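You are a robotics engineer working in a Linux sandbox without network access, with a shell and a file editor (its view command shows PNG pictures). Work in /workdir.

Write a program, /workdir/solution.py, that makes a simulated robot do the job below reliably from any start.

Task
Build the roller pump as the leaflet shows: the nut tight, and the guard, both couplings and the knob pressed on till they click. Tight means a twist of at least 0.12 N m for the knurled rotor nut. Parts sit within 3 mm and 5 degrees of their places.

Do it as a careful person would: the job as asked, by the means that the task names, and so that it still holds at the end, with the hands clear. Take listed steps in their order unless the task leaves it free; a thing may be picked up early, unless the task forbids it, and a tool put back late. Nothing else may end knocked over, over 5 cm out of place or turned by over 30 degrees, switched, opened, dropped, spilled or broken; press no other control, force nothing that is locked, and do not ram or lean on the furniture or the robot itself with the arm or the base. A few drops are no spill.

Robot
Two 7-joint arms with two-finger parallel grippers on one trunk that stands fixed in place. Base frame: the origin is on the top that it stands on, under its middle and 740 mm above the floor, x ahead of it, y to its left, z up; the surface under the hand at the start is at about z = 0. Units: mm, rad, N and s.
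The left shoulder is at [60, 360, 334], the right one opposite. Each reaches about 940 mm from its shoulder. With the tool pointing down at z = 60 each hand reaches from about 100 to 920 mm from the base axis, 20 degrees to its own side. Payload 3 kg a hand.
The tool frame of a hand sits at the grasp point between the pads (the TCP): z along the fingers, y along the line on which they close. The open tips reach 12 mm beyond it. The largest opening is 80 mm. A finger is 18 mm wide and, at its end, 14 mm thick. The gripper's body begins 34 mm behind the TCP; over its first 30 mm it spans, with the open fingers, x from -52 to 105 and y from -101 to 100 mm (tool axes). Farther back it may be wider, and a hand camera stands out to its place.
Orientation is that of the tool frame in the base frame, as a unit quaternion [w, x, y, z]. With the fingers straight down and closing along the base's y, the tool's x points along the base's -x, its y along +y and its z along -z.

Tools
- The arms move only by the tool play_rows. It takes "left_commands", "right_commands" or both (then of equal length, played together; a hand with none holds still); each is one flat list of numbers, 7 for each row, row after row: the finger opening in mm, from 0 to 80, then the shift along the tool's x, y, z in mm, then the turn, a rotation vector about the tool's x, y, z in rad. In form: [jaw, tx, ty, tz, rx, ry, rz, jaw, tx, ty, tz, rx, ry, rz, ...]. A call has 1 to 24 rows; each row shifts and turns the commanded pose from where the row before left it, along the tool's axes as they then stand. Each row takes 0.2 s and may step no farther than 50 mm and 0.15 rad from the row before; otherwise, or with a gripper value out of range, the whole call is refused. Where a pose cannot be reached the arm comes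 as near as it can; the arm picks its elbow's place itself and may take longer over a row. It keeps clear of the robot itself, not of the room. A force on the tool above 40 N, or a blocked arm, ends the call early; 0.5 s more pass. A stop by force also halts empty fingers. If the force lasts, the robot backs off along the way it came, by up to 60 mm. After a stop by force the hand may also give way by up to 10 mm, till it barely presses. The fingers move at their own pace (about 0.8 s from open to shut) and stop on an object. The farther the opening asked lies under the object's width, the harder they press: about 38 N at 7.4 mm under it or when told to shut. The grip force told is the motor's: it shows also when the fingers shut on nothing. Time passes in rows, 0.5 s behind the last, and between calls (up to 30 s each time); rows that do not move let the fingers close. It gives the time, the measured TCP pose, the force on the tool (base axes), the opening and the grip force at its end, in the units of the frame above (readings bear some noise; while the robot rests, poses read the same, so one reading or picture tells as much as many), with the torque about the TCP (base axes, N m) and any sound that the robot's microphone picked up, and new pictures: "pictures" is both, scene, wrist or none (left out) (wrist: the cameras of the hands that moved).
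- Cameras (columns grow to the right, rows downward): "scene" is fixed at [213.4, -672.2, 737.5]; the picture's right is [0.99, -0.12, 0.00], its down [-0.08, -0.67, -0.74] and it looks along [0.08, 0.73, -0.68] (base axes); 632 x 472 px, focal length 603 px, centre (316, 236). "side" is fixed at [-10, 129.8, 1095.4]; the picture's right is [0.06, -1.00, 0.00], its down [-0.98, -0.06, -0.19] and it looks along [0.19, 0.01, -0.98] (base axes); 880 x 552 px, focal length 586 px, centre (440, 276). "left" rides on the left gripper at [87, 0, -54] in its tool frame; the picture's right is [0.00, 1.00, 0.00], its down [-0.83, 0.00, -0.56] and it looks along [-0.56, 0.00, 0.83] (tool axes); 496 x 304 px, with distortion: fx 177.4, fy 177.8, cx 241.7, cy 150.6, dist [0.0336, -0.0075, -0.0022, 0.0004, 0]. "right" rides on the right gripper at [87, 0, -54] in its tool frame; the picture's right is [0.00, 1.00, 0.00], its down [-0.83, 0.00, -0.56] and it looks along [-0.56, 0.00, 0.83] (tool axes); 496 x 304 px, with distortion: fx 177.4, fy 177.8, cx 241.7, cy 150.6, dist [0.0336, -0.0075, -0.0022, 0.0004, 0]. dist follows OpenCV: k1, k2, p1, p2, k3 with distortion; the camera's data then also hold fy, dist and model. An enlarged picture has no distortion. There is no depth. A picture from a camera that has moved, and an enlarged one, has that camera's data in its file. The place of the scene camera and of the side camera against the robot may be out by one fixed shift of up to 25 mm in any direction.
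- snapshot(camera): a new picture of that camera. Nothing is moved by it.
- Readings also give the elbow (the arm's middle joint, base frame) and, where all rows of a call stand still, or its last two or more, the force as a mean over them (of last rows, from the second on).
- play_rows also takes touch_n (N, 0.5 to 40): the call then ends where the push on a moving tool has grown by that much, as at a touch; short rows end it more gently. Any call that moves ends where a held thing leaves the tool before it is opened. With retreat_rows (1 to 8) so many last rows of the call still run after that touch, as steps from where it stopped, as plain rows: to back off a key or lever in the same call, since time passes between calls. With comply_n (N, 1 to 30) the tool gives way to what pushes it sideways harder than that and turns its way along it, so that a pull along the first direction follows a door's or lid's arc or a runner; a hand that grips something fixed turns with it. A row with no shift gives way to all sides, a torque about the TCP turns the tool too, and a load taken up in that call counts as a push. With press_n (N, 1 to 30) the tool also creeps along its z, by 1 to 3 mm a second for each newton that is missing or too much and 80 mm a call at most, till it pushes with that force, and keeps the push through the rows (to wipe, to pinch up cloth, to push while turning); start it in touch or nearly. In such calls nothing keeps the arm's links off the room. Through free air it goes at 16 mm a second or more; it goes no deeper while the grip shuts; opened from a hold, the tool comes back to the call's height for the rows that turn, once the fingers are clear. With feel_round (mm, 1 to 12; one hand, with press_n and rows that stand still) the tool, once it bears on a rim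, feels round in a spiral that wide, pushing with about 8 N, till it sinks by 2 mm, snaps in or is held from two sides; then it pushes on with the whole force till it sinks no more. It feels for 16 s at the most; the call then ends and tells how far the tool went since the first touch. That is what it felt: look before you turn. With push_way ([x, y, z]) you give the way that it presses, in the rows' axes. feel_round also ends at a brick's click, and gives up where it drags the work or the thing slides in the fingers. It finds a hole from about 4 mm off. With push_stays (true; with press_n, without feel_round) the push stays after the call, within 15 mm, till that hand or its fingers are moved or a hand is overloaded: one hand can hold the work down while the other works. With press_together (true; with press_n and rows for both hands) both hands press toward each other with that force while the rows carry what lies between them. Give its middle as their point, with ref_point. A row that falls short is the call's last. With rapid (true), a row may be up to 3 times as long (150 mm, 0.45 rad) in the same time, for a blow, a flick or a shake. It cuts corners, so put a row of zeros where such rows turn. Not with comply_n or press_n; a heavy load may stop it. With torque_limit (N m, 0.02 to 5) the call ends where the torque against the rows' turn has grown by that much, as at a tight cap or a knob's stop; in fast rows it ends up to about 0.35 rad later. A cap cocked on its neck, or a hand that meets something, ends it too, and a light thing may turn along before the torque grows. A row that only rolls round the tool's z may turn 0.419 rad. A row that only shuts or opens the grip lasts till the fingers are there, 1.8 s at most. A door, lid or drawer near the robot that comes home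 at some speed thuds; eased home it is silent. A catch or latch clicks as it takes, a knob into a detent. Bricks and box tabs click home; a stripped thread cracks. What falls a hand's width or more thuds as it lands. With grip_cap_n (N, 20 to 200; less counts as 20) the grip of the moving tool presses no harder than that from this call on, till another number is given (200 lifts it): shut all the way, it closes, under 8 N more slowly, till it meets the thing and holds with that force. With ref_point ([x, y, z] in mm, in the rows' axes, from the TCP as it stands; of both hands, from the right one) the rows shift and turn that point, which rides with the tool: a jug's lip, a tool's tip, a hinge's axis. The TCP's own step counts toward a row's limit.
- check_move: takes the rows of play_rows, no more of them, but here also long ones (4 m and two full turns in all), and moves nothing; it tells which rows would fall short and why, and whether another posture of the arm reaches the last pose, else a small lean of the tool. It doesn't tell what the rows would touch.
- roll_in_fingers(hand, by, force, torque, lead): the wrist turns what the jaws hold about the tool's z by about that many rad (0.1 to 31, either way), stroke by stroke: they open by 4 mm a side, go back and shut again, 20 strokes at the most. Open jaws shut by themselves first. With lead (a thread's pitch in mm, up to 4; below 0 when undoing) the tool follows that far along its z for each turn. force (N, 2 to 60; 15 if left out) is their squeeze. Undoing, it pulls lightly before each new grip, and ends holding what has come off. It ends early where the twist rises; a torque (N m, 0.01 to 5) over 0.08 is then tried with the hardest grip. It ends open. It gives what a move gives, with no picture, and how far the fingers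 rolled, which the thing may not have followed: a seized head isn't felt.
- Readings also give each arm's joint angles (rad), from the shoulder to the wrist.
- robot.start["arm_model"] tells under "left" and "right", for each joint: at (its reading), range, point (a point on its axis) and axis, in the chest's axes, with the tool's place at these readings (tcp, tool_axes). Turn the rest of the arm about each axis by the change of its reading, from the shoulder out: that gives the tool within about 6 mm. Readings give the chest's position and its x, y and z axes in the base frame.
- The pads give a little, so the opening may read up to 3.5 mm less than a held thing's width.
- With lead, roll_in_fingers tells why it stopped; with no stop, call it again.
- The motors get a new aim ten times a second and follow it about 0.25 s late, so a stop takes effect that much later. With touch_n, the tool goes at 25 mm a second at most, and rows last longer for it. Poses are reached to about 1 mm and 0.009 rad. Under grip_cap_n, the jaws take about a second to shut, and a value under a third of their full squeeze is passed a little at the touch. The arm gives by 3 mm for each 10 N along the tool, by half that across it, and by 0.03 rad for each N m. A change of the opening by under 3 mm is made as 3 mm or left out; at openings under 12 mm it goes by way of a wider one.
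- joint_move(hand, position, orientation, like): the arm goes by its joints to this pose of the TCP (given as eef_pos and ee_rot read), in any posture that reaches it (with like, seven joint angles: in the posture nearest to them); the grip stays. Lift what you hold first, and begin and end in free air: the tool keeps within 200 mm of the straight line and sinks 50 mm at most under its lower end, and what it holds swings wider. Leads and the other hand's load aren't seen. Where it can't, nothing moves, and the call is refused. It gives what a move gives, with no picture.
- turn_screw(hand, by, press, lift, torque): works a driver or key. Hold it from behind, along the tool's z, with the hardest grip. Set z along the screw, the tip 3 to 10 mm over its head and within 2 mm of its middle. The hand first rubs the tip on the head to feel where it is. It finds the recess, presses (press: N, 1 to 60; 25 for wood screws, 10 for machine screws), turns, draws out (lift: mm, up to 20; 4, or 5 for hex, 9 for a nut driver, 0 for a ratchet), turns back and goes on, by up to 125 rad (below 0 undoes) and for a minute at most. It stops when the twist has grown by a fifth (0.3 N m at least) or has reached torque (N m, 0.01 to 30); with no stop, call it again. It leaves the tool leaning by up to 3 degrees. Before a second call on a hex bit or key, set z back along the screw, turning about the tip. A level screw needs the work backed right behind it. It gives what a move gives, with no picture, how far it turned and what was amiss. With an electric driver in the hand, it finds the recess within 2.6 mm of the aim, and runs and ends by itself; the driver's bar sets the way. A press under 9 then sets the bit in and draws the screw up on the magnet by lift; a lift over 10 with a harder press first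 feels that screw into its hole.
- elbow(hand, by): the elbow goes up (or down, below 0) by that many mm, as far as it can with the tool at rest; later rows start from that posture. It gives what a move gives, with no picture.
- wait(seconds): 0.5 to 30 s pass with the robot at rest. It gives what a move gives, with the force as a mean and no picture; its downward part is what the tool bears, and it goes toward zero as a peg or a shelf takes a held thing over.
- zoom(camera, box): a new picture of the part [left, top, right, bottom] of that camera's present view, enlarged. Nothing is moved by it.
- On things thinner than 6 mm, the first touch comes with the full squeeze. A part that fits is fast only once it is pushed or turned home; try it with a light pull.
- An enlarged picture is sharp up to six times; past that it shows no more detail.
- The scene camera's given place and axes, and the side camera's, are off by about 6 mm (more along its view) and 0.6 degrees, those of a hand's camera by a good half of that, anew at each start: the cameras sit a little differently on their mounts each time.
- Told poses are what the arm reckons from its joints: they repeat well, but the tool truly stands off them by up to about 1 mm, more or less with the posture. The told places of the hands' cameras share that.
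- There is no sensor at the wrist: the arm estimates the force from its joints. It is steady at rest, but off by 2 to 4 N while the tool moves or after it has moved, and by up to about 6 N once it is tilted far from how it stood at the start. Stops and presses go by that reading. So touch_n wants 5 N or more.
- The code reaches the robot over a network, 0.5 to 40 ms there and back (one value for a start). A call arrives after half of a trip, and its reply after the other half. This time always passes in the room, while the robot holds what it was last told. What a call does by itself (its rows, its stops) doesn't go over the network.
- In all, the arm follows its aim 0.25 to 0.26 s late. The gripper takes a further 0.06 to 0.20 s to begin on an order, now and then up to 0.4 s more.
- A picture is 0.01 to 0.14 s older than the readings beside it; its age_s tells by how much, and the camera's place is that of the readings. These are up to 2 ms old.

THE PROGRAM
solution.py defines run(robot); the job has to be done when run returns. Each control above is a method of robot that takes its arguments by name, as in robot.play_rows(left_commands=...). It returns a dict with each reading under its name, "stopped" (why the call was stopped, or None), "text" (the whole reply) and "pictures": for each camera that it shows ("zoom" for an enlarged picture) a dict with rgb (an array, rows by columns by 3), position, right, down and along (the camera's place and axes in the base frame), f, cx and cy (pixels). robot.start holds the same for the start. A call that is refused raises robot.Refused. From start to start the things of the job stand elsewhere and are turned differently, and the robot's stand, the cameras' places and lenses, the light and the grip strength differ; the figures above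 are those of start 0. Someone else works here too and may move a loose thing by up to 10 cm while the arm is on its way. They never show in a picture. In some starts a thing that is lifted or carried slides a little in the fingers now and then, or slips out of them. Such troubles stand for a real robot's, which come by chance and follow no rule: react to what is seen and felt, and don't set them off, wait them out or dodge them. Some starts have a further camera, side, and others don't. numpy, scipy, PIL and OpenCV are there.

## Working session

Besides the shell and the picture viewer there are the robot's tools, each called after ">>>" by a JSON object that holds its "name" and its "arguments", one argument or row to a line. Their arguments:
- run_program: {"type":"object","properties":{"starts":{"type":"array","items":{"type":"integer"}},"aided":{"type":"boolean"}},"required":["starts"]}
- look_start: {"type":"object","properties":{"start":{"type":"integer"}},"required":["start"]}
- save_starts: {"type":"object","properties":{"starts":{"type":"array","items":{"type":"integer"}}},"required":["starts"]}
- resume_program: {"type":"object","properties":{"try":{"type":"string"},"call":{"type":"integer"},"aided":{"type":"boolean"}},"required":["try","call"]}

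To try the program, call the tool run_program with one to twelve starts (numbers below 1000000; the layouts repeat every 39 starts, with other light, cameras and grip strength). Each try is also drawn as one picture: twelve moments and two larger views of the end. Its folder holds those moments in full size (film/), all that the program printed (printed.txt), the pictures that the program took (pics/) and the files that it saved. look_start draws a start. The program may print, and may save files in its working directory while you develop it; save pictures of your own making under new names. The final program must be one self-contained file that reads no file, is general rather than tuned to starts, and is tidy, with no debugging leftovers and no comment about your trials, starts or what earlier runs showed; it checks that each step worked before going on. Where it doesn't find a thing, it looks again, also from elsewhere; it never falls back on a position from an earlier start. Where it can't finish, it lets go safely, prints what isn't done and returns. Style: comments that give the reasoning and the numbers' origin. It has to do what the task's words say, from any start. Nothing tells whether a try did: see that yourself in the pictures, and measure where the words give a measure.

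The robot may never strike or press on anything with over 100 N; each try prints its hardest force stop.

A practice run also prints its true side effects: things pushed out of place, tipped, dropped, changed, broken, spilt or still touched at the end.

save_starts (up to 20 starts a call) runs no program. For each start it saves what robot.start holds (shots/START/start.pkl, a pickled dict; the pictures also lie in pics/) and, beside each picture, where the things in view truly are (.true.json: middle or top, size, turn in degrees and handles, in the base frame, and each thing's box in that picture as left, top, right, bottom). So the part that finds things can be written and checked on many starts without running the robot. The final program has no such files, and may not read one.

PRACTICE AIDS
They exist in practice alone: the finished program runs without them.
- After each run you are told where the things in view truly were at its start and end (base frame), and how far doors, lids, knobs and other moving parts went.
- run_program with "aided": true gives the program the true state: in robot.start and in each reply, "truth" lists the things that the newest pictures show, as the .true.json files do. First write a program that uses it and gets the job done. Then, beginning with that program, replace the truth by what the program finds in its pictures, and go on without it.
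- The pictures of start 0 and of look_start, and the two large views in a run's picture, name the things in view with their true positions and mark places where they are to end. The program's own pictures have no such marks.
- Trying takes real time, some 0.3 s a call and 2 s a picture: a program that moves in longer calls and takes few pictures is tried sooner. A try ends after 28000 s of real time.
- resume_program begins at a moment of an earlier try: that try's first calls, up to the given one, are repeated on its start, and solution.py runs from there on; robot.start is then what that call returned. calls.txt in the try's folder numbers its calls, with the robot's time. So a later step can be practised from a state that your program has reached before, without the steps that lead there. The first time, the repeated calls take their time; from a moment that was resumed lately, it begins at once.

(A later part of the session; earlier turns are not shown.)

```bash
cd /workdir && cat src/00_head.py src/10_geometry.py src/55_linkage.py src/60_arm.py
```

```text
"""Builds the roller pump of the leaflet with two arms and their hand cameras."""

import contextlib
import itertools
import re
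from dataclasses import dataclass

import cv2
import numpy as np
from scipy.spatial.transform import Rotation


# ---------------------------------------------------------------------------------------------
# Poses: 4 x 4 matrices, lengths in mm
# ---------------------------------------------------------------------------------------------

UP = np.array([0.0, 0.0, 1.0])


def pose(position=(0, 0, 0), axes=None):
    matrix = np.eye(4)
    matrix[:3, 3] = position
    if axes is not None:
        matrix[:3, :3] = axes
    return matrix


def shift(x=0.0, y=0.0, z=0.0):
    return pose((x, y, z))


def turn(x=0.0, y=0.0, z=0.0):
    """A pure turn, given as a rotation vector."""
    return pose(axes=cv2.Rodrigues(np.array([x, y, z], float))[0])


def inverse(matrix):
    return pose(-matrix[:3, :3].T @ matrix[:3, 3], matrix[:3, :3].T)


def apply(matrix, points):
    return np.asarray(points, float) @ matrix[:3, :3].T + matrix[:3, 3]


def apply_each(matrices, points):
    """The points in each of the poses: an array of poses by points by 3."""
    matrices = np.asarray(matrices)
    return points @ matrices[:, :3, :3].transpose(0, 2, 1) + matrices[:, None, :3, 3]


def rotation_vector(matrix):
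    return Rotation.from_matrix(matrix[:3, :3]).as_rotvec()


def heading(matrix):
    """The direction of a pose's x axis, seen from above."""
    return np.arctan2(matrix[1, 0], matrix[0, 0])


def lean(matrix):
    """How far a pose's z axis is from pointing up."""
    return np.arccos(np.clip(matrix[2, 2], -1, 1))


def wrap(angle, period=2 * np.pi):
    return (angle + period / 2) % period - period / 2


def upright(x, y, z=0.0, yaw=0.0):
    return shift(x, y, z) @ turn(z=yaw)


def moved(matrix, step):
    """The pose after a step (shift, rotation vector) along its own axes."""
    return matrix @ shift(*step[:3]) @ turn(*step[3:])


def between(start, path, step, swing):
    """Poses from the start through the path, at most so many mm and rad apart."""
    poses = [start]
    for goal in path:
        here = poses[-1]
        way, angle = goal[:3, 3] - here[:3, 3], rotation_vector(inverse(here) @ goal)
        count = int(max(norm(way) / step, norm(angle) / swing) - 1e-6) + 1
        poses += [shift(*way * k / count) @ here @ turn(*angle * k / count)
                  for k in range(1, count + 1)]
    return poses


def norm(vector):
    return np.linalg.norm(vector, axis=-1)



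def grid(low, high, spacing, height):
    """Level points from corner to corner, as an array of rows (y) by columns (x) by 3."""
    x, y = np.meshgrid(*(np.arange(a, b + 1e-6, spacing) for a, b in zip(low, high)))
    return np.dstack([x, y, np.full(x.shape, float(height))])


# ---------------------------------------------------------------------------------------------
# An arm's joints and links. A posture is seven joint angles; all works on arrays of postures.
# ---------------------------------------------------------------------------------------------

# The links as balls. Each rides on a joint, and lies so far from that joint's point along its
# axis and along the axis of another joint: joint, mm, other joint, mm, radius.
LINKS = np.array([(0, -80, 1, -40, 58), (1, -75, 0, 0, 56), (1, 0, 0, 0, 56), (1, 75, 0, 0, 56),
                  (2, -230, 1, 35, 60), (2, -160, 1, 0, 58), (2, -90, 1, 0, 58),
                  (3, -55, 2, 0, 56), (3, 55, 2, 0, 56), (3, 25, 2, -50, 62), (3, -25, 4, 50, 62),
                  (4, -280, 5, 0, 58), (4, -215, 5, 10, 56), (4, -150, 5, 55, 40),
                  (4, -85, 5, 85, 36), (5, 75, 4, 0, 55), (5, 0, 4, 0, 55)])
ELBOW, WRIST = 7, 14  # the first balls of these parts of the arm


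class Linkage:
    def __init__(self, start, side):
        model = start["arm_model"][side]
        chest = pose(start["chest position"], np.transpose(start["chest axes"]))
        self.points = apply(chest, model["point"])
        self.axes = np.array(model["axis"]) @ chest[:3, :3].T
        self.axes /= norm(self.axes)[:, None]
        self.zero, self.limits = np.array(model["at"]), np.transpose(model["range"])
        self.tool = chest @ pose(model["tcp"], np.transpose(model["tool_axes"]))
        self.twists = np.zeros((7, 4, 4))
        self.twists[:, :3, :3] = np.cross(np.eye(3), self.axes[:, None])
        self.twists[:, :3, 3] = np.cross(self.points, self.axes)
        self.sense = np.sign(self.axes[0, 2])  # the left arm is the right one's mirror image
        joint, along, other, aside, _ = LINKS.T
        self.centres = self.points[joint] + self.sense * (along[:, None] * self.axes[joint]
                                                          + aside[:, None] * self.axes[other])

    def frames(self, postures):
        """How each link has moved since the start: an array of postures by 7 by 4 by 4."""
        angles = (postures - self.zero)[..., None, None]
        frames = (np.eye(4) + np.sin(angles) * self.twists
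                  + (1 - np.cos(angles)) * (self.twists @ self.twists))
        for k in range(1, 7):
            frames[..., k, :, :] = frames[..., k - 1, :, :] @ frames[..., k, :, :]
        return frames

    def tools(self, postures):
        return self.frames(postures)[..., 6, :, :] @ self.tool

    def balls(self, postures):
        frames = self.frames(postures)[..., LINKS[:, 0], :3, :]
        return (frames[..., :3] @ self.centres[..., None])[..., 0] + frames[..., 3]

    def solve(self, tool, postures, rounds):
        """Bring postures towards a tool pose as rows do, by the least turning of the joints.

        Returns them, and by how many mm each misses the pose. A radian counts as 300 mm.
        """
        for left in range(rounds, -1, -1):
            frames = self.frames(postures)
            tools = frames[:, 6] @ self.tool
            turns = Rotation.from_matrix(tool[:3, :3] @ tools[:, :3, :3].transpose(0, 2, 1))
            misses = np.hstack([tool[:3, 3] - tools[:, :3, 3], 300 * turns.as_rotvec()])
            if left:
                axes = (frames[..., :3, :3] @ self.axes[..., None])[..., 0]
                points = (frames[..., :3, :3] @ self.points[..., None])[..., 0] + frames[..., :3, 3]
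                effects = np.dstack([np.cross(axes, tools[:, None, :3, 3] - points), 300 * axes])
                system = effects.transpose(0, 2, 1) @ effects + 50 * np.eye(6)
                steps = (effects @ np.linalg.solve(system, misses[..., None]))[..., 0]
                steps /= np.maximum(norm(steps) / 0.5, 1)[:, None]
                postures = np.clip(postures + steps, *self.limits)
        return postures, norm(misses)
# ---------------------------------------------------------------------------------------------
# An arm with its hand and camera
# ---------------------------------------------------------------------------------------------

DOWN = pose(axes=np.diag([-1.0, 1.0, -1.0]))  # fingers down, camera on the robot's side
TOUCH = 8.0  # N: twice what the force reading is off by in a move
NEAR = 420.0  # up to this x, a hand that is high over the table keeps off the leaflets and the wall


def hand_pose(position, yaw=0.0, tilt=0.0):
    """A tool pose: fingers down, turned by yaw, then leaned so that the camera rises."""
    return shift(*position) @ turn(z=yaw) @ DOWN @ turn(y=tilt)


def picture_axes(picture):
    u, _, v = np.linalg.svd(np.column_stack([picture[k] for k in ("right", "down", "along")]))
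    return u @ v


class Camera:
    """A hand camera. `told` is its given pose in the tool frame, `mount` the calibrated one."""

    def __init__(self, picture, tool):
        self.told = inverse(tool) @ pose(picture["position"], picture_axes(picture))
        self.mount = self.told.copy()
        self.matrix = np.array([[picture["f"], 0, picture["cx"]],
                                [0, picture.get("fy", picture["f"]), picture["cy"]], [0, 0, 1]])
        self.distortion = np.array(picture.get("dist", np.zeros(5)), float)
        self.size = np.array(picture["rgb"].shape[1::-1])

    def box_round(self, points):
        """The smallest box of the picture's shape, inside it, round points in the tool frame."""
        local = apply(inverse(self.mount), points)
        local[:, 2] = np.maximum(local[:, 2], norm(local[:, :2]) / 2)  # keep the lens model valid
        pixels = cv2.projectPoints(local, np.zeros(3), np.zeros(3), self.matrix, self.distortion)
        low, high = pixels[0][:, 0].min(0), pixels[0][:, 0].max(0)
        half = self.size / 2 * np.clip(((high - low) / self.size).max(), 1 / 6, 1)  # sharp to 6 x
        middle = np.clip((low + high) / 2, half, self.size - half)
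        return [int(round(edge)) for edge in (*(middle - half), *(middle + half))]


class Arm:
    def __init__(self, robot, side):
        self.robot, self.side, self.outward = robot, side, 1 if side == "left" else -1
        model = robot.start["arm_model"][side]
        self.shoulder = np.add(model["point"][0], robot.start["chest position"])
        # The first joint reads the hand's bearing and the last one bearing minus yaw; in the
        # mirrored arm they read the opposite.
        self.sense = np.sign(model["axis"][0][2])
        self.wrist_middle = self.sense * np.mean(model["range"][6])
        self.hold = pose()  # the pose of a carried part in the tool frame
        self.clicked = False  # whether a push fit was heard to click, and not to come off since
        self.note(robot.start)
        self.aim, self.jaw = self.tool, 80.0
        self.camera = Camera(robot.start["pictures"][side], self.tool)

    def note(self, reply):
        self.reply = reply
        w, x, y, z = reply[f"{self.side}_ee_rot"]
        self.tool = pose(reply[f"{self.side}_eef_pos"], Rotation.from_quat([x, y, z, w]).as_matrix())
        self.width = reply[f"{self.side}_gripper_width"]
        self.force = np.array(reply.get(f"{self.side}_mean force", reply[f"{self.side}_force"]))
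        self.joints = reply[f"{self.side}_joint angles"]
        for heard in re.findall("heard:.*", reply.get("text", "")):
            for sound in re.findall("snap|click|pop", heard):
                self.clicked = sound != "pop"

    @staticmethod
    def rows(poses, jaw):
        """The rows that lead from each of the poses to the next."""
        steps = [inverse(a) @ b for a, b in itertools.pairwise(poses)]
        return [[min(jaw, 80), *step[:3, 3], *rotation_vector(step)] for step in steps]

    def commands(self, rows):
        return {f"{self.side}_commands": [float(value) for row in rows for value in row]}

    def play(self, rows, **options):
        """Play rows, 24 to a call; returns why they were stopped, or None."""
        for first in range(0, len(rows), 24):
            self.note(self.robot.play_rows(**self.commands(rows[first:first + 24]),
                                           pictures="none", **options))
            if self.reply["stopped"]:
                self.aim = self.tool  # after a stop, the next rows start from where the tool is
                break
        return self.reply["stopped"]

    def still(self, count):
        return [[min(self.jaw, 80), 0, 0, 0, 0, 0, 0]] * count

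    def move(self, *path, jaw=None, step=40.0, swing=0.14, rest=0, **options):
        """Go through the poses; returns why the move was stopped, or None."""
        self.jaw = self.jaw if jaw is None else jaw
        for _ in range(5):
            poses = between(self.aim, path, step, swing)
            stopped = self.play(self.rows(poses, self.jaw) + self.still(rest), **options)
            if "near the robot's body" not in (stopped or ""):
                break
            # The arm keeps farther from the mast than check_move reckons with. A lower elbow
            # takes it away from there, and the rest of the path can be played.
            self.note(self.robot.elbow(hand=self.side, by=-40))
            self.aim = self.tool
            reached = np.abs((poses - self.tool) * [100, 100, 100, 1]).sum((1, 2)).argmin()
            path = poses[min(reached + 1, len(poses) - 1):]
        # The aim carries over from call to call, unless the arm was stopped or fell short.
        self.aim = self.tool if stopped or not self.is_at(path[-1], 2.5) else path[-1]
        return stopped

    def ease(self, goal, step=4.0):
        """Go gently near things, stopping at a touch; returns whether the move was stopped.

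        The drives stop up to 0.7 mm short, and by the same while they keep their direction, so
        the hand aims off by as much as it missed last time.
        """
        return self.move(shift(*self.aim[:3, 3] - self.tool[:3, 3]) @ goal, step=step, swing=0.05,
                         touch_n=TOUCH)

    def set_jaw(self, jaw):
        self.jaw = jaw
        if self.play(self.still(1)):  # a stop halts the fingers too
            self.play(self.still(1))

    def push(self, force):
        """Push straight down, up to that force or a click; then ease off.

        The arm is a spring of 3 to 6 N a millimetre, so lowering its aim by 1 mm at a time raises
        the force without the overshoot that press_n has on a hard seat.
        """
        for _ in range(30):
            poses = self.aim, shift(z=-1) @ self.aim
            self.aim = poses[1]
            stopped = self.play(self.rows(poses, self.jaw) + self.still(3))
            note('    push', self.tool[2, 3], self.aim[2, 3], self.force) if force > 10 else 0  #DEV
            if stopped or self.clicked or self.force[2] > force:
                break
        # Some push is left on, since even a small pull draws a fit off again.
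        self.move(shift(z=-0.5) @ self.tool, step=2)

    def feel_for_hole(self):
        """Press lightly and feel round in a small spiral, till the part drops on."""
        self.play(self.still(5), press_n=8, feel_round=2,
                  push_way=[float(value) for value in -self.tool[2, :3]])
        pushed = self.tool
        # The aim is left as far below the tool as the arm gives, 0.3 mm for each newton.
        self.aim = pushed if self.reply["stopped"] else shift(z=-0.3 * self.force[2]) @ pushed
        self.move(pushed)

    def roll(self, angle, torque):
        """Screw on what the fingers hold, by that angle or up to that twist; they end open."""
        self.note(self.robot.roll_in_fingers(hand=self.side, by=angle, torque=torque, lead=1))
        self.aim, self.jaw = self.tool, self.width

    @property
    def lost_load(self):
        return "left the tool" in (self.reply.get("stopped") or "")

    def is_at(self, goal, within):
        error = inverse(goal) @ self.tool
        return norm(error[:3, 3]) < within and norm(rotation_vector(error)) < within / 60

    def reaches(self, path, jaw=None):
        """Whether the arm can go through these poses, clear of the robot itself."""
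        rows = self.rows(between(self.aim, path, 1000, 3), self.jaw if jaw is None else jaw)
        try:
            return "fall short" not in self.robot.check_move(**self.commands(rows))["text"]
        except self.robot.Refused:
            return False

    def by_joints(self, goal):
        """Go to a pose with the elbow up and the arm untwisted; returns whether the hand arrived."""
        x, y, z, w = Rotation.from_matrix(goal[:3, :3]).as_quat().tolist()
        _, bearing, twist = self.polar(goal)
        try:
            self.note(self.robot.joint_move(
                hand=self.side, position=goal[:3, 3].tolist(), orientation=[w, x, y, z],
                like=[float(self.sense * bearing), 0, 0, 2.2, 0, 1.0, float(self.sense * twist)]))
        except self.robot.Refused as refusal:
            note('   swing refused', self.side, goal[:3, 3], str(refusal)[:200])  #DEV
            return False
        self.aim = goal if self.is_at(goal, 2.5) else self.tool
        return self.aim is goal

    def swing(self, goal):
        """Rise, then go to a high pose in a fresh posture; returns whether the hand arrived.

        Rows let the upper arm and the forearm roll round by and by, till little is in reach.
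        A move by the joints bulges towards the wall, so a wide one goes in two halves.
        """
        risen = shift(z=max(goal[2, 3] - self.aim[2, 3], 0)) @ self.aim
        self.move(risen, shift(x=min(NEAR - risen[0, 3], 0)) @ risen)
        wide = abs(self.polar(goal)[1] - self.polar(self.aim)[1]) > 1
        ahead = hand_pose((NEAR, self.shoulder[1], goal[2, 3]))
        return (not wide or self.by_joints(ahead)) and self.by_joints(goal)

    def polar(self, tool):
        """A tool pose's distance and bearing from the shoulder, and the wrist's turn in it."""
        level = tool[:2, 3] - self.shoulder[:2]
        bearing = np.arctan2(level[1], level[0])
        yaw = np.arctan2(-tool[0, 1], tool[1, 1])
        return norm(level), bearing, self.wrist_middle + wrap(bearing - yaw - self.wrist_middle)

    def way(self, start, goal, height):
        """Poses that lead to the goal: up, round the shoulder at that height, and down again.

        The hand turns the way that keeps the wrist within its range.
        """
        ends = np.array([[*self.polar(end), max(end[2, 3], height)] for end in (start, goal)])
        _, sweep, twist, _ = ends[1] - ends[0]
        yaw = sweep - twist
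        rest = rotation_vector(inverse(turn(z=yaw) @ start) @ goal)
        path = []
        for share in np.linspace(0, 1, 2 + int(max(abs(sweep) / 0.45, abs(yaw) / 1.5))):
            radius, bearing, _, z = ends[0] + share * (ends[1] - ends[0])
            axes = turn(z=share * yaw) @ start @ turn(*share * rest)
            level = self.shoulder[:2] + radius * np.array([np.cos(bearing), np.sin(bearing)])
            level[0] = min(level[0], max(start[0, 3], goal[0, 3], 380))  # short of the leaflet
            path.append(pose((*level, z), axes[:3, :3]))
        return path[int(start[2, 3] >= height):] + [goal] * int(goal[2, 3] < height)

    def look(self, points):
        """An enlarged picture of the region round these points (base frame)."""
        box = self.camera.box_round(apply(inverse(self.tool), points))
        picture = self.robot.zoom(camera=self.side, box=box)["pictures"]["zoom"]
        # A picture's axes are told ten times as finely as the tool's own.
        tool = pose(self.tool[:3, 3], picture_axes(picture) @ self.camera.told[:3, :3].T)
        view = View(picture, tool, self.camera, [(fingers(self.width), tool)])
        DUMP(self, view, picture)  #DEV
        return view


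def fingers(width):
    """The fingers in the tool frame, as far as they hide things from the camera."""
    parts = []
    for side in (-1, 1):
        parts.append(block(9.5, 7.5, -9.5, 12.5, at=(0, side * (width / 2 + 7.3))))
        parts.append(block(12, 12, -38, -9.5, at=(0, side * (width / 2 + 16))))
    return parts


def ball(centre, radius):
    """Six points that stand for a ball, for framing a picture."""
    return np.asarray(centre, float) + radius * np.vstack([np.eye(3), -np.eye(3)])
```

```bash
cd /workdir && cat src/70_planning.py src/80_bench.py src/85_grips.py
```

```text
# ---------------------------------------------------------------------------------------------
# Choosing poses and ways. check_move knows the robot but not the room, so the room is checked
# here, with the hand as a cluster of balls.
# ---------------------------------------------------------------------------------------------

# Balls as x, y, z (tool frame, jaws shut) and radius. All but the fingers have 2 mm to spare.
FINGER = ([(x, y, z, 4) for x in (-5, 0, 5) for y in (4, 10) for z in (8, 2, -4)]
          + [(0, 14, -16, 12), (0, 17, -29, 12)])
HAND = np.array([*((x, y, z, 22) for x in (-11, 11) for y in np.linspace(-82, 82, 9)
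                   for z in (-57, -83)),
                 (92, 0, -62, 22), (62, 0, -80, 20),  # the camera and its bracket
                 (-40, -12, -69, 18), (-40, 12, -69, 18),  # the plug
                 (0, 0, -130, 48), (0, 0, -170, 55), (0, 0, -215, 62), (0, 0, -255, 62)])
SHOULDER_HOUSINGS = [([post(115, 270, 400)], shift(60, y)) for y in (-360, 360)]


def wrists(arm, tools):
    """Where the forearm ends: 207 mm behind the TCP, and 88 mm aside towards the elbow."""
    axes = tools[:, :3, 2]
    behind = tools[:, :3, 3] - 207 * axes
    aside = arm.shoulder + 250 * UP - behind
    aside -= axes * (aside * axes).sum(1, keepdims=True)
    return behind + 88 * aside / norm(aside)[:, None]


def clearance(arm, tools, opening, scene, load=()):
    """For each tool pose, the least gap from the hand and its load (points) to the scene.

    The opening of the jaws is one for all, or one for each pose.
    """
    tools, finger = np.asarray(tools), np.array(FINGER, float)
    bulk = np.concatenate([apply_each(tools, HAND[:, :3]), wrists(arm, tools)[:, None]], 1)
    radii = np.append(HAND[:, 3], 68)
    # Only fingers and load are meant to come down to the table.
    gaps = [np.minimum(gap(scene, bulk), bulk[..., 2]) - radii,
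            gap(scene, apply_each(tools, np.reshape(load, (-1, 3))))]
    apart = np.reshape(opening, (-1, 1, 1)) / 2 * tools[:, None, :3, 1]
    for side in (-1, 1):
        centres = apply_each(tools, finger[:, :3] * [1, side, 1]) + side * apart
        gaps.append(gap(scene, centres) - finger[:, 3])
    return np.hstack(gaps).min(1)


def awkwardness(arm, tools):
    """A guess at how hard each pose is for the arm, to try the likely ones first; 0 is easy."""
    tools = np.asarray(tools)
    # Folded, the arm brings its wrist to 200 mm from the shoulder; stretched, to 720 mm.
    stretch = norm(wrists(arm, tools) - arm.shoulder)
    cost = np.maximum(280 - stretch, 0) / 25 + np.maximum(stretch - 640, 0) / 20
    cost[(stretch < 198) | (stretch > 730)] = np.inf
    twist = np.array([arm.polar(tool)[2] - arm.wrist_middle for tool in tools])
    cost += 0.04 * twist ** 2 + 6 * np.maximum(np.abs(twist) - 2.4, 0)
    gaps = gap(ROBOT + SHOULDER_HOUSINGS, apply_each(tools, HAND[:, :3])) - HAND[:, 3]
    return cost + np.maximum(40 - gaps.min(1), 0) / 12


def ranked(arm, tools, opening, scene, extra=0.0):
    """(cost, index) of the tool poses that touch nothing and may be in reach, easiest first."""
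    costs = awkwardness(arm, tools) + extra
    likely = np.flatnonzero(costs < 25)
    if len(likely) == 0:
        return []
    opening = np.broadcast_to(opening, len(costs))
    gaps = clearance(arm, np.asarray(tools)[likely], opening[likely], scene)
    costs = costs[likely] + 6 / np.maximum(gaps, 1)
    return sorted((cost, index) for cost, index, room in zip(costs, likely, gaps) if room > 1)


def route(arm, start, goal, opening, scene, load=()):
    """The lowest way to the goal that stays clear, or None. Low, a slipped part won't fall far."""
    scene = [*scene, ([block(2000, 2000, 0, 45)], pose())]  # loose things may be anywhere
    wanted = min(14, clearance(arm, [start, goal], opening, scene, load).min() - 1)
    for height in (0, 130, 170, 220, 300, 400):
        path = arm.way(start, goal, height)
        if clearance(arm, between(start, path, 15, 0.15), opening, scene, load).min() > wanted:
            return path
    return None




# ---------------------------------------------------------------------------------------------
# The bench: both arms, and what is known of the table
# ---------------------------------------------------------------------------------------------

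class Unfinished(Exception):
    """The job can't be carried on; the text says why."""


# Places (x, y on the arm's own side) from which a camera looks straight down from 510 mm. The
# first shows the whole work area; the others show what the pump or the fingers hid from there.
LOOKOUTS = [(410, 230), (370, -20), (400, 470), (270, 60)]
HIGH = 420.0  # from here a move by the joints, which may sink by 50 mm, clears the leaflets
PARTS = [rotor, roller, plate, nut, cassette, guard, knob, inlet, outlet]


def parking(arm):
    """A pose out at the arm's side, where the other arm can pass it."""
    return hand_pose((210, arm.outward * 760, HIGH), arm.outward * 1.2)


def looking_down(arm, lookout):
    """The pose at a lookout: the hand leans by as much as the camera is tilted on it."""
    return hand_pose((lookout[0], arm.outward * lookout[1], HIGH), tilt=0.65)


def ready(arm, tool):
    """A high pose, short of the leaflet, from which the arm comes to that one with least turning."""
    radius, bearing, twist = arm.polar(tool)
    bearing = np.clip(bearing, -1.15, 1.15)
    ahead = NEAR - arm.shoulder[0]
    radius = np.clip(radius, ahead, min(ahead / np.cos(bearing), 550))
    level = arm.shoulder[:2] + radius * np.array([np.cos(bearing), np.sin(bearing)])
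    return hand_pose((*level, HIGH), bearing - twist)


class Bench:
    def __init__(self, robot):
        self.robot = robot
        self.arms = [Arm(robot, side) for side in ("left", "right")]
        self.busy = None  # the arm that is at work
        self.fixed = [wall([])]  # and the leaflets, once they have been seen
        self.base = {}  # the base's pose as each arm reckons it; they differ by a millimetre
        self.loose = []  # things on the table
        self.doubted = []  # sightings that a closer look did not bear out
        self.parted = None  # where the part that is being fitted last left the fingers
        self.errand = None  # the arm that was last sent somewhere, and the pose it was sent to
        self.floor = grid(*WORK_AREA, 10, 0)
        self.bare = None  # for each point of that grid, how far round it the table is bare
        self.built = [Thing(base, pose())]  # the pump so far, placed in the base's frame

    def part_of_pump(self, kind):
        return next(thing for thing in self.built if thing.kind is kind)

    def scene(self, arm, *without):
        """All that could be touched or hide something, as a list of (solids, pose)."""
        scene = list(self.fixed)
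        if arm in self.base:
            scene += [(thing.kind.solids, self.base[arm] @ thing.place)
                      for thing in self.built if thing not in without]
        return scene + [(thing.kind.solids, thing.place)
                        for thing in self.loose if thing not in without]

    def table(self, arm):
        """The table's height as this arm reckons it."""
        return self.base[arm][2, 3] - DECK

    def go(self, arm, goal, jaw=None, load=(), may_swing=True):
        """Go through free air, if need be from a fresh posture; returns whether the hand arrived."""
        def free_path():
            path = route(arm, arm.aim, goal, opening, self.scene(arm), load)
            return path if path and arm.reaches(path, opening) else None

        self.errand = arm, goal
        opening = arm.width if jaw is None else max(jaw, arm.width)
        path = free_path() or may_swing and arm.swing(ready(arm, goal)) and free_path()
        # A load goes at 100 mm a second, so that it isn't thrown far if it slips.
        if not path or arm.move(*path, jaw=jaw, step=20 if len(load) else 40, rest=1):
            return False
        # Rows are steps from the aim, which is known only to a degree or so after a stop.
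        return arm.is_at(goal, 2.5) or not arm.move(goal, rest=1) and arm.is_at(goal, 4)

    def use(self, arm):
        """Park the other arm, out of this one's way."""
        self.busy = arm
        for other in self.arms:
            if other is not arm and not (other.is_at(parking(other), 10)
                                         or other.swing(parking(other))):
                self.go(other, parking(other))

    def overlook(self, arm, lookout):
        """Go to a lookout; returns the whole view and four enlarged quarters, or nothing."""
        goal, arm.jaw = looking_down(arm, lookout), 80
        x, y = goal[:2, 3]
        if not (arm.swing(goal) or self.go(arm, goal)):
            return []
        views = [arm.look(ball((x, y, 0), 900))]
        for ahead, aside in itertools.product((120, 420), (y - 170, y + 170)):
            corners = grid((ahead - 160, aside - 200), (ahead + 160, aside + 200), 80, 0)
            views.append(arm.look(corners.reshape(-1, 3)))
        return views

    def survey(self):
        """Find the leaflets and the base, calibrate both cameras on it, then find the parts."""
        TAG[0] = 'survey'  #DEV
        for arm in self.arms:  # the hands may start close together, so each goes to its own side
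            risen = shift(z=HIGH - arm.aim[2, 3]) @ arm.aim
            arm.move(risen, shift(y=arm.shoulder[1] - risen[1, 3]) @ risen)
        views = [view for arm in self.arms for view in self.overlook(arm, LOOKOUTS[0])]
        leaflets = find_leaflets(views[::5])
        self.fixed = [wall(leaflets), *((LEAFLET, place) for place in leaflets)]
        views = [view for k, view in enumerate(views) if k % 5]
        for lookout, arm in itertools.product(LOOKOUTS[1:], self.arms):
            found = sightings([base], views, self.fixed + ROBOT)
            if found and found[0].score > 0.55:
                break
            self.use(arm)
            views += self.overlook(arm, lookout)[1:]
        else:
            raise Unfinished("the pump's base was not found")
        self.base = {arm: found[0].place for arm in self.arms}
        for arm in self.arms:
            self.use(arm)
            if not (self.calibrate(arm) or self.calibrate(arm)):
                raise Unfinished(f"the {arm.side} camera could not be calibrated on the base")
        self.take_stock(views)

    def circle(self, arm, middle, radius, count):
        """Views of a place on the pump from all round, the hand leaning this way and that."""
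        views = []
        bearing = np.arctan2(*(middle - arm.shoulder)[1::-1])
        choices = list(itertools.product((0, -0.3, 0.3), (-0.3, 0, 0.3, 0.6)))
        for k, twist in enumerate(np.linspace(-2.1, 2.1, count) + arm.wrist_middle):
            # The place lies 100 mm beyond the finger tips, a little towards the camera.
            tools = [hand_pose(middle, bearing - twist + yaw, tilt) @ shift(-25, 0, -110)
                     for yaw, tilt in choices]
            liking = [abs(yaw) + 3 * abs(tilt - (0.6 if k % 2 else -0.3)) for yaw, tilt in choices]
            if k == 0:
                arm.swing(ready(arm, tools[0]))
            for _, index in ranked(arm, tools, 80, self.scene(arm), liking)[:5]:
                if self.go(arm, tools[index], jaw=80, may_swing=False):
                    views.append(arm.look(ball(middle, radius)))
                    break
        return views

    def calibrate(self, arm):
        """Find how the hand's camera truly sits, from views of the base; returns whether it did.

        An error of the mount turns with the hand while the base stays put, which tells the two
        apart; the leaning views do so for the error along the tool.
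        """
        TAG[0] = 'calibrate'  #DEV
        place = self.base[arm]
        views = self.circle(arm, apply(place, (15, 0, 0)), 85, 6)
        if len(views) < 3:
            return False
        offsets = []
        for view in views:
            # The camera may be 15 mm out. Along its view, that shows only in the ring's size.
            tries = [fit(BASE, slide(BASE, shift(*view.pose[:3, 2] * depth) @ place, view, 16),
                         [view], (5, 5, 5, 0, 0, 0.05), 3) for depth in range(-15, 16, 6)]
            seen = max(tries, key=lambda each: support(BASE, each, [view]))
            offsets += list(seen[:3, 3] - place[:3, 3])
        system = np.vstack([np.hstack([np.eye(3), -view.pose[:3, :3]]) for view in views])
        error = np.linalg.solve(system.T @ system + 0.01 * np.eye(6), system.T @ offsets)
        arm.camera.mount = arm.camera.mount @ shift(*error[3:])
        self.base[arm] = fit(BASE, shift(*error[:3]) @ place, views, (2, 2, 2, 0.003, 0.003, 0.03),
                             2.5, mount_freedom=(2, 2, 2, 0.01, 0.01, 0.01))
        note('calibrated', arm.side, len(views), 'first', error, 'mount', (inverse(arm.camera.told) @ arm.camera.mount)[:3, 3], np.degrees(rotation_vector(inverse(arm.camera.told) @ arm.camera.mount)), 'base', self.base[arm][:3, 3], np.degrees(heading(self.base[arm])), [round(support(BASE, self.base[arm], [view]), 2) for view in views])  #DEV
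        return support(BASE, self.base[arm], views) > 0.6

    def take_stock(self, views):
        """Find the parts that are still to be fitted, and the bare places, in these views."""
        arm, fitted = self.arms[0], [thing.kind for thing in self.built]
        self.loose = []
        scene = self.scene(arm) + ROBOT
        wanted = [kind for kind in PARTS if fitted.count(kind) < (len(PINS) if kind is roller else 1)]
        self.loose = sightings(wanted, views, scene)
        wood = np.zeros(self.floor.shape[:2], bool)
        for view in views:
            seen = shows(view, self.floor.reshape(-1, 3), scene).reshape(wood.shape)
            wood |= seen & (view.sample(colours(view, scene)["not wood"], view.project(self.floor)) == 0)
        self.bare = 10 * cv2.distanceTransform(np.pad(np.uint8(wood), 1), cv2.DIST_L2, 5)[1:-1, 1:-1]
        note('loose', *[f'{t.kind.name[:3]}{t.middle[0]:.0f},{t.middle[1]:.0f}' + ('L' if t.lying else 'U' if lean(t.place) > 2 else '') + f':{t.score:.2f}' for t in self.loose])  #DEV

    def doubts(self, thing):
        """How often this sighting has already come to nothing."""
        return sum(other.kind is thing.kind and norm(other.middle - thing.middle) < 10
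                   for other in self.doubted)

    def seek(self, kind):
        """The likeliest loose part of a kind. While there is none or a doubtful one, look again."""
        def belief(thing):
            near = self.parted is not None and norm(thing.middle[:2] - self.parted[:2]) < 150
            return thing.score * (1.5 if near else 1) * 0.5 ** self.doubts(thing)

        def best():
            return max((thing for thing in self.loose if thing.kind is kind), key=belief,
                       default=None)

        views = []
        for lookout in LOOKOUTS:
            if best() and not self.doubts(best()):
                break
            TAG[0] = 'seek'  #DEV
            for arm in self.arms:
                self.use(arm)
                views += self.overlook(arm, lookout)[1:]
            self.take_stock(views)
        if not best():
            raise Unfinished(f"no {kind.name} was found")
        return best()


# ---------------------------------------------------------------------------------------------
# Grips
# ---------------------------------------------------------------------------------------------

ROUND = np.arange(24) * WHOLE / 24
SQUARE, EITHER_WAY = ROUND[::6], ROUND[::12]
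SPARE = 12.0  # the jaws come this much wider than the part
RELEASE = 4.0  # and let go this much wider, since there is little room on the pump

# A stance is the hand's tilt, and how far it hangs back so that only the pads' tips take the part.
UPRIGHT = [(0, 0)]
LEANING = [(tilt, 0) for tilt in (-0.45, -0.25, 0, 0.3, 0.55, 0.7, 0.85)]  # then it meets the table
REACHING = [(-0.45, 6), (0.85, 5), (1.0, 0), (1.0, 5)]
TIP_OVER = 1.28  # from the first leaning stance to the last; from there a part falls on by itself


@dataclass
class Pinch:
    """Two opposite faces of a part that the pads can take."""
    width: float
    span: tuple  # the heights between which the pads may lie
    yaws: np.ndarray  # the hand's turns against the part
    at: tuple = (0, 0)
    cost: float = 0.0


PINCHES = {
    rotor: [Pinch(13.8, (10, 26), SQUARE), Pinch(48, (1.4, 8), SQUARE, cost=1)],
    roller: [Pinch(20, (3, 15), ROUND)],
    plate: [Pinch(48, (1.4, 6.6), SQUARE)],
    nut: [Pinch(24, (3, 14), ROUND)],
    # By the block, either way across, or by the wall above the hose.
    cassette: [Pinch(52, (24, 39), EITHER_WAY, (60, 0)),
               Pinch(32, (29, 39), EITHER_WAY + QUARTER, (58, 0), 1),
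               *(Pinch(6, (29, 39), EITHER_WAY + QUARTER + a, 45 * np.array([np.cos(a), np.sin(a)]), 3)
                 for a in ROUND[4:21:2])],
    guard: [Pinch(36, (10, 23), ROUND)],
    knob: [Pinch(26, (3, 15), ROUND)],
    # Leaning pads reach 13 mm below their middle, so they take a coupling by its body's top.
    inlet: [Pinch(17, (3, 22), ROUND)],
    outlet: [Pinch(17, (3, 22), ROUND)]}


@dataclass(eq=False)
class Grip:
    """A tool pose in the frame of a part, the part's width there, and how little it is liked."""
    tool: np.ndarray
    width: float
    cost: float
    rough: bool = False  # the pads meet no faces, so the part turns as they close

    def holds(self, arm):
        """Whether the jaws stand at the part's width, less the millimetre that the pads give."""
        return (5 if self.rough else self.width - 3.5) < arm.width < self.width + 1.5


def grip_pose(point, yaw, stance):
    """The tool pose that has the pads over the point, and their lowest corner level with it.

    A pad is taken as a square of 18 mm, with its middle 3 mm beyond the TCP.
    """
    tilt, back = stance
    rise = 9 * (np.cos(tilt) + abs(np.sin(tilt))) + 25 * max(tilt - 0.85, 0)
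    return (upright(*point, yaw) @ shift(np.copysign(back, tilt), 0, rise)
            @ hand_pose((0, 0, 0), 0, tilt) @ shift(z=-3))


def stance_cost(stance):
    return abs(stance[0]) + 2 * (stance in REACHING) + stance[1] / 5


def lowest_grip(thing):
    """The height down to which the pads may come: just clear of what the thing rests on."""
    return apply(thing.place, thing.kind.hull)[:, 2].min() - SKIN + 1.4


def grips_for(thing, stances):
    """All ways to take the thing by two faces as it rests, with the jaws level."""
    grips, lowest = [], lowest_grip(thing)
    for pinch in PINCHES[thing.kind]:
        ends = apply(thing.place, [(*pinch.at, z) for z in pinch.span])
        point = *ends.mean(0)[:2], max(ends[:, 2].min() - 9 * thing.lying, lowest)
        for yaw, stance in itertools.product(pinch.yaws, stances):
            x, y, z = (thing.place @ turn(z=yaw))[:3, 1]
            if abs(z) < 0.1:
                tool = inverse(thing.place) @ grip_pose(point, np.arctan2(-x, y), stance)
                grips.append(Grip(tool, pinch.width, pinch.cost + stance_cost(stance)))
    return grips


def rough_grips(thing, stances):
    """Ways to take the whole thing between the jaws, from any side."""
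    grips, hull = [], apply(thing.place, thing.kind.hull)
    for yaw in ROUND:
        seen = apply(turn(z=-yaw), hull)
        low, high = seen.min(0), seen.max(0)
        point = *apply(turn(z=yaw), (low + high) / 2)[:2], lowest_grip(thing)
        width = high[1] - low[1] + 2 * SKIN
        if width + SPARE <= 80:
            grips += [Grip(inverse(thing.place) @ grip_pose(point, yaw, stance), width,
                           3 + stance_cost(stance), rough=True) for stance in stances]
    return grips


def tipped(thing, grip):
    """The thing's pose once the hand has leaned over from this grip to the other side."""
    tool = thing.place @ grip.tool
    return tool @ turn(y=-np.copysign(TIP_OVER, tool[2, 0])) @ inverse(grip.tool)


def tipping_grips(thing):
    """The grips with which a part that has fallen over can be tipped back by one face."""
    return [grip for grip in grips_for(thing, (LEANING[0], LEANING[-1]))
            if lean(tipped(thing, grip)) < lean(thing.place) - 1]


def hover(tool):
    """Where the camera has a clear view of what the fingers would take at this pose."""
    return shift(z=35) @ tool @ shift(z=-45)
```

```bash
cd /workdir && cat src/87_handling.py src/95_job.py
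```

```text
# ---------------------------------------------------------------------------------------------
# Taking things up and putting them down
# ---------------------------------------------------------------------------------------------

class Mishap(Exception):
    """One try at a step went wrong; it may be tried again."""


LIFT = 60.0  # a carried part's foot passes over the tallest loose part, the 49 mm cassette


@dataclass
class Plan:
    cost: float
    arm: Arm
    thing: Thing
    grip: Grip
    goal: np.ndarray  # the part's pose where it is let go


def unseen(arm, tool, kind, place, scene):
    """The share of a part that the scene hides from the hand's camera."""
    eye = apply(tool, arm.camera.mount[:3, 3])
    return hidden_by(scene, apply(place, kind.hull[::7]), eye).mean()


def resting_at(spots, kind, turned):
    """Poses of a part that is turned like that, but faces any way, at the spots; and their costs."""
    rest = kind.resting(pose(axes=turned[:3, :3]))
    return (np.array([upright(*point, yaw) @ rest for point, _ in spots for yaw in ROUND[::2]]),
            np.repeat([cost for _, cost in spots], 12))


class Handling(Bench):
    def __init__(self, robot):
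        super().__init__(robot)
        self.carried = None  # the plan for the part that is in the fingers
        self.takers = self.arms  # the arms that have the part's seat in easy reach
        self.failed = []  # errands that went wrong with this part

    def dislike(self, arm, tools):
        """A cost for each tool pose that is like one where this arm has already failed."""
        costs = np.zeros(len(tools))
        for change in (tools - tool for other, tool in self.failed if other is arm):
            alike = norm(change[:, :3, :3].reshape(-1, 9)) < 0.6  # turned by less than 25 degrees
            costs += (norm(change[:, :3, 3]) < 100) * (1 + 3 * alike)
        return costs

    def options(self, arm, thing, grips, goals_for):
        """Plans for bringing the thing to a goal that touch nothing, easiest first.

        `goals_for(arm, grip)` gives the poses in which the thing may end, and a cost for each.
        """
        plans, scene, kind = [], self.scene(arm, thing), thing.kind
        takes = np.array([thing.place @ grip.tool for grip in grips])
        for cost, i in ranked(arm, takes, [grip.width + SPARE for grip in grips], self.scene(arm),
                              [grip.cost for grip in grips] + self.dislike(arm, takes)):
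            grip = grips[i]
            goals, costs = goals_for(arm, grip)
            puts = goals @ grip.tool
            cost += 5 * unseen(arm, takes[i], kind, thing.place, scene) + (arm is not self.busy)
            for more, j in ranked(arm, puts, grip.width + RELEASE, scene,
                                  costs + self.dislike(arm, puts))[:3]:
                more += 3 * unseen(arm, puts[j], kind, goals[j], scene)
                plans.append(Plan(cost + more, arm, thing, grip, goals[j]))
        return sorted(plans, key=lambda plan: plan.cost)

    def approach(self, plan):
        """Poses that lead to the plan's grip without touching anything, or None."""
        arm, opening = plan.arm, plan.grip.width + SPARE
        take = plan.thing.place @ plan.grip.tool
        down = [hover(take), shift(z=35) @ take, take]
        there = route(arm, arm.aim, down[0], opening, self.scene(arm))
        room = clearance(arm, between(down[0], down[1:], 12, 1), opening, self.scene(arm)).min()
        return [*there, *down[1:]] if there and room > 1 else None

    def first_feasible(self, plans, height):
        """The first plan that the arm can carry out, coming down on the goal from that height."""
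        hopeless = []
        for plan in plans:
            arm, grip, opening = plan.arm, plan.grip, plan.grip.width + SPARE
            if grip in hopeless:
                continue
            there = self.approach(plan)
            if not (there and arm.reaches(there, opening)):
                hopeless.append(grip)
                continue
            lifted, put = shift(z=LIFT) @ there[-1], plan.goal @ grip.tool
            over = route(arm, lifted, shift(z=height) @ put, opening, self.scene(arm, plan.thing),
                         apply(inverse(grip.tool), plan.thing.kind.hull))
            if over and arm.reaches([*there, lifted, *over, put], opening):
                note('  plan', arm.side, [p is plan for p in plans].index(True), len(plans), plan.cost, plan.thing.middle, plan.goal[:3, 3], grip.width, grip.cost, np.pi - lean(put))  #DEV
                return plan
        return None

    def choose(self, thing, grips, height, goals_for):
        """A plan for either arm, or None. What is in reach depends on the posture it starts in."""
        options = [self.options(arm, thing, grips, goals_for) for arm in self.arms if grips]
        for plans in sorted(filter(None, options), key=lambda plans: plans[0].cost):
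            arm = plans[0].arm
            self.use(arm)
            arm.swing(ready(arm, thing.place @ plans[0].grip.tool))
            plan = self.first_feasible(plans, height)
            if plan:
                return plan
        note('  no plan', [[round(float(p.cost), 1) for p in plans[:3]] for plans in options])  #DEV
        return None

    def doubt(self, thing, reason):
        """The mishap to raise where a thing wasn't as it had been seen; it is looked for again."""
        self.doubted.append(thing)
        self.loose = []
        return Mishap(f"the {thing.kind.name} {reason}")

    def confirm(self, arm, thing):
        """Look closely at a thing and correct its pose; returns the view."""
        kind, scene = thing.kind, self.scene(arm, thing)
        TAG[0] = 'pick ' + kind.name; STATE['place'] = thing.place  #DEV
        view = arm.look(ball(thing.middle, kind.radius + 16))
        seen = settle(kind, thing.place, view, 6, scene)
        note('  hover', seen.middle - thing.middle, seen.score)  #DEV
        if HALF in kind.leans:  # from far above, both ways up look much the same
            flipped = settle(kind, thing.place @ shift(z=kind.height) @ turn(y=HALF), view, 6, scene)
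            note('  flipped', flipped.score)  #DEV
            if flipped.score > max(seen.score + 0.1, 0.45):
                thing.place = flipped.place
                raise Mishap(f"the {kind.name} is the other way up")
        if seen.score < 0.45:
            raise self.doubt(thing, "is not where it was seen")
        thing.place = seen.place
        return view

    def pick(self, plan):
        """Take the thing up; its pose in the tool frame is left in the arm's `hold`."""
        arm, thing, grip, kind = plan.arm, plan.thing, plan.grip, plan.thing.kind
        if not self.go(arm, hover(thing.place @ grip.tool), jaw=grip.width + SPARE):
            raise self.doubt(thing, "could not be reached")
        views, scene = [self.confirm(arm, thing)], self.scene(arm, thing)
        take = thing.place @ grip.tool
        arm.move(shift(z=35) @ take)
        if arm.ease(shift(z=12) @ take) or arm.ease(take) and not arm.is_at(take, 2):
            raise self.doubt(thing, "or something near it was in the hand's way")
        STATE['place'] = thing.place  #DEV
        views.append(arm.look(ball(thing.middle, kind.radius + 12)))
        turns = 0.03 if kind.period or thing.lying else 0
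        place = fit(kind.solids, thing.place, views, (1, 1, 1, 0, 0, turns), 1.5, scene,
                    about=shift(*thing.middle))
        note('  down', place[:3, 3] - thing.place[:3, 3], [round(support(kind.solids, place, [v], scene), 2) for v in views], (inverse(take) @ arm.tool)[:3, 3])  #DEV
        arm.set_jaw(0)
        note('  gripped', arm.width, arm.joints)  #DEV
        if not grip.holds(arm):
            arm.set_jaw(grip.width + SPARE)
            raise self.doubt(thing, "was not between the fingers")
        # The pads bring the part to their middle, and its faces in line with theirs.
        askew = inverse(arm.tool) @ place @ grip.tool
        arm.hold = (shift(askew[0, 3], 0, askew[2, 3]) @ turn(y=rotation_vector(askew)[1])
                    @ inverse(grip.tool))
        self.loose.remove(thing)
        self.carried = plan
        arm.move(shift(z=LIFT) @ arm.aim, step=20)
        self.feel()

    def feel(self):
        """Make sure that the carried part is still between the fingers."""
        plan = self.carried
        if not plan.grip.holds(plan.arm) or plan.arm.lost_load:
            self.carried, self.parted = None, plan.arm.tool[:3, 3]
            self.loose = []  # it may have knocked other things about
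            raise Mishap(f"the {plan.thing.kind.name} slipped out of the fingers")

    def carry(self, place):
        """Bring the carried part to that pose, through free air; returns whether it got there."""
        arm, kind = self.carried.arm, self.carried.thing.kind
        arrived = self.go(arm, place @ inverse(arm.hold), load=apply(arm.hold, kind.hull))
        self.feel()
        return arrived

    def lower(self, place, step):
        """Ease the carried part to that pose; returns whether it got there without a touch."""
        arm = self.carried.arm
        stopped = arm.ease(place @ inverse(arm.hold), step)
        self.feel()
        return not stopped

    def let_go(self):
        """Open the fingers a little and draw back till the camera sees the whole part."""
        arm = self.busy
        if self.carried:
            arm.set_jaw(max(self.carried.grip.width + RELEASE, arm.width))
        self.carried, self.parted = None, arm.tool[:3, 3]
        arm.move(shift(z=35) @ arm.aim, step=15)
        arm.move(arm.aim @ shift(z=-30), jaw=max(arm.jaw + 26, 45), rest=3)

    def spots(self, arm, thing):
        """A few points of bare table for a thing, in easy reach for what follows; and their costs."""
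        def strain(arm):
            """Easy reach is 360 to 580 mm from the shoulder, and well in front of the mast."""
            beyond = np.abs(norm(points[:, :2] - arm.shoulder[:2]) - 470) - 110
            return np.maximum(beyond, 0) / 30 + np.maximum(220 - points[:, 0], 0) / 120

        points = self.floor.reshape(-1, 3)
        room = np.minimum(self.bare.ravel(), gap(self.scene(arm, thing), points + 4 * UP))
        room -= thing.kind.radius
        # The hand is 200 mm wide and, at a low grip, lower than the pump.
        from_pump = gap([(BASE, self.base[arm])], points + 4 * UP)
        way = norm(points - thing.middle)
        costs = (np.maximum(60 - room, 0) / 10 + np.maximum(130 - from_pump, 0) / 20 + way / 300
                 + strain(arm) + np.min([strain(taker) for taker in self.takers], 0))
        costs[(room < 15) | (way < 40)] = 1000
        best = []
        for _ in range(5):
            best.append((points[costs.argmin()] + self.table(arm) * UP, costs.min()))
            costs[norm(points - best[-1][0]) < 50] += 1000
        return best

    def staging(self, arm, thing):
        """Poses for a thing that is set down as it rests now, and what each costs then and next."""
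        goals, costs = resting_at(self.spots(arm, thing), thing.kind, thing.place)
        grips = tipping_grips(thing) or grips_for(thing, UPRIGHT)
        takes = np.array([goal @ grip.tool for goal in goals for grip in grips])
        onward = np.full(len(goals), 12.0)
        for taker in self.takers if grips else ():
            for cost, i in ranked(taker, takes, max(grip.width for grip in grips) + SPARE,
                                  self.scene(taker, thing)):
                onward[i // len(grips)] = min(onward[i // len(grips)], cost)
        return goals, costs + onward

    def put_down(self, goals):
        """Set the carried part down at the first of the poses that is in reach, else where it is."""
        arm, kind = self.carried.arm, self.carried.thing.kind
        any(self.carry(shift(z=LIFT) @ goal) for goal in goals)
        place = arm.aim @ arm.hold
        place = shift(z=self.table(arm) + SKIN - apply(place, kind.hull)[:, 2].min()) @ place
        if self.lower(shift(z=12) @ place, 4):
            self.lower(shift(z=-1) @ place, 1.5)
        self.let_go()
        self.loose = []  # it may topple or roll, so it has to be looked for

    def fetch(self, thing):
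        """Move a part to where it can be taken properly; one that has fallen over is tipped up."""
        spots = {arm: self.spots(arm, thing) for arm in self.arms}
        plan = self.choose(thing, tipping_grips(thing), LIFT,
                           lambda arm, grip: resting_at(spots[arm], thing.kind, tipped(thing, grip)))
        if not plan:
            goals = {arm: self.staging(arm, thing) for arm in self.arms}
            grips = grips_for(thing, LEANING + REACHING)
            if thing.kind.period or lean(thing.place) > 0.1:
                grips += rough_grips(thing, LEANING + REACHING)
            plan = self.choose(thing, grips, LIFT, lambda arm, _: goals[arm])
        if not plan:
            raise self.doubt(thing, "is where no hand can get at it")
        self.pick(plan)
        self.put_down([plan.goal, thing.place])

    def free_hands(self):
        """After a mishap: rise clear, and put a part that is still held on the table."""
        arm = self.busy
        arm.move(shift(z=LIFT) @ arm.aim, step=10)
        if self.carried:
            self.feel()
            thing, grip = self.carried.thing, self.carried.grip
            goals, costs = self.staging(arm, thing)
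            best = ranked(arm, goals @ grip.tool, grip.width + RELEASE, self.scene(arm), costs)
            self.put_down([*(goals[i] for _, i in best[:3]), thing.place])


# ---------------------------------------------------------------------------------------------
# The job
# ---------------------------------------------------------------------------------------------

class Job(Handling):
    def seat(self, arm, step):
        return self.base[arm] @ self.part_of_pump(step.host).place @ shift(*step.seat)

    def seats(self, arm, grip, step):
        """The poses in which the step's part may end, and a cost for a hand that leans there."""
        seat = self.seat(arm, step)
        yaws = np.arange(0, WHOLE - 0.01, step.kind.period) if step.kind.period else ROUND
        cost = 2 * (HALF - lean(seat @ grip.tool)) ** 2
        if step.kind is nut and arm not in self.takers:  # screwing needs room to roll the hand
            cost = np.inf
        return np.array([seat @ turn(z=yaw) for yaw in yaws]), cost

    def direct_plan(self, thing, step):
        """A plan that brings the part straight to its seat, or None.

        The hand stays upright, but for a lying coupling: that it stands up on the way.
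        """
        if thing.lying and thing.kind in (inlet, outlet):
            grips = grips_for(thing, LEANING)
        elif lean(thing.place) < 0.05:
            grips = grips_for(thing, UPRIGHT)
        else:
            return None
        return self.choose(thing, grips, step.gates[0] + OVER_GATE,
                           lambda arm, grip: self.seats(arm, grip, step))

    def carry_out(self, step):
        # Nearer than 330 mm to its own shoulder, a hand that points down can't turn all round.
        self.takers = [arm for arm in self.arms if arm.polar(self.seat(arm, step))[0] > 330]
        self.failed, self.parted = [], None
        for _ in range(25):
            try:
                note(step.kind.name)  #DEV
                thing = self.seek(step.kind)
                plan = self.direct_plan(thing, step)
                if plan:
                    self.pick(plan)
                    Fitting(self, step).run()
                    return
                self.fetch(thing)
            except (Mishap, self.robot.Refused) as mishap:
                print(f"Trying again: {mishap}.")
                note('  MISHAP', mishap)  #DEV
                self.failed.append(self.errand)
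                with contextlib.suppress(Mishap):  # a part that slips now has left the hand too
                    self.free_hands()
        raise Unfinished(f"the {step.kind.name} could not be fitted")


def run(robot):
    robot = Proxy(robot)  #DEV
    job = Job(robot)
    try:
        job.survey()
        for step in STEPS:
            CHECKPOINT(job, STEPS.index(step))  #DEV
            job.carry_out(step)
    except Unfinished as reason:
        left = ", ".join(step.kind.name for step in STEPS[len(job.built) - 1:])
        print(f"Stopped, since {reason}. Not fitted: {left}.")
    job.use(None)
    for arm in job.arms:
        arm.swing(looking_down(arm, LOOKOUTS[0]))
```

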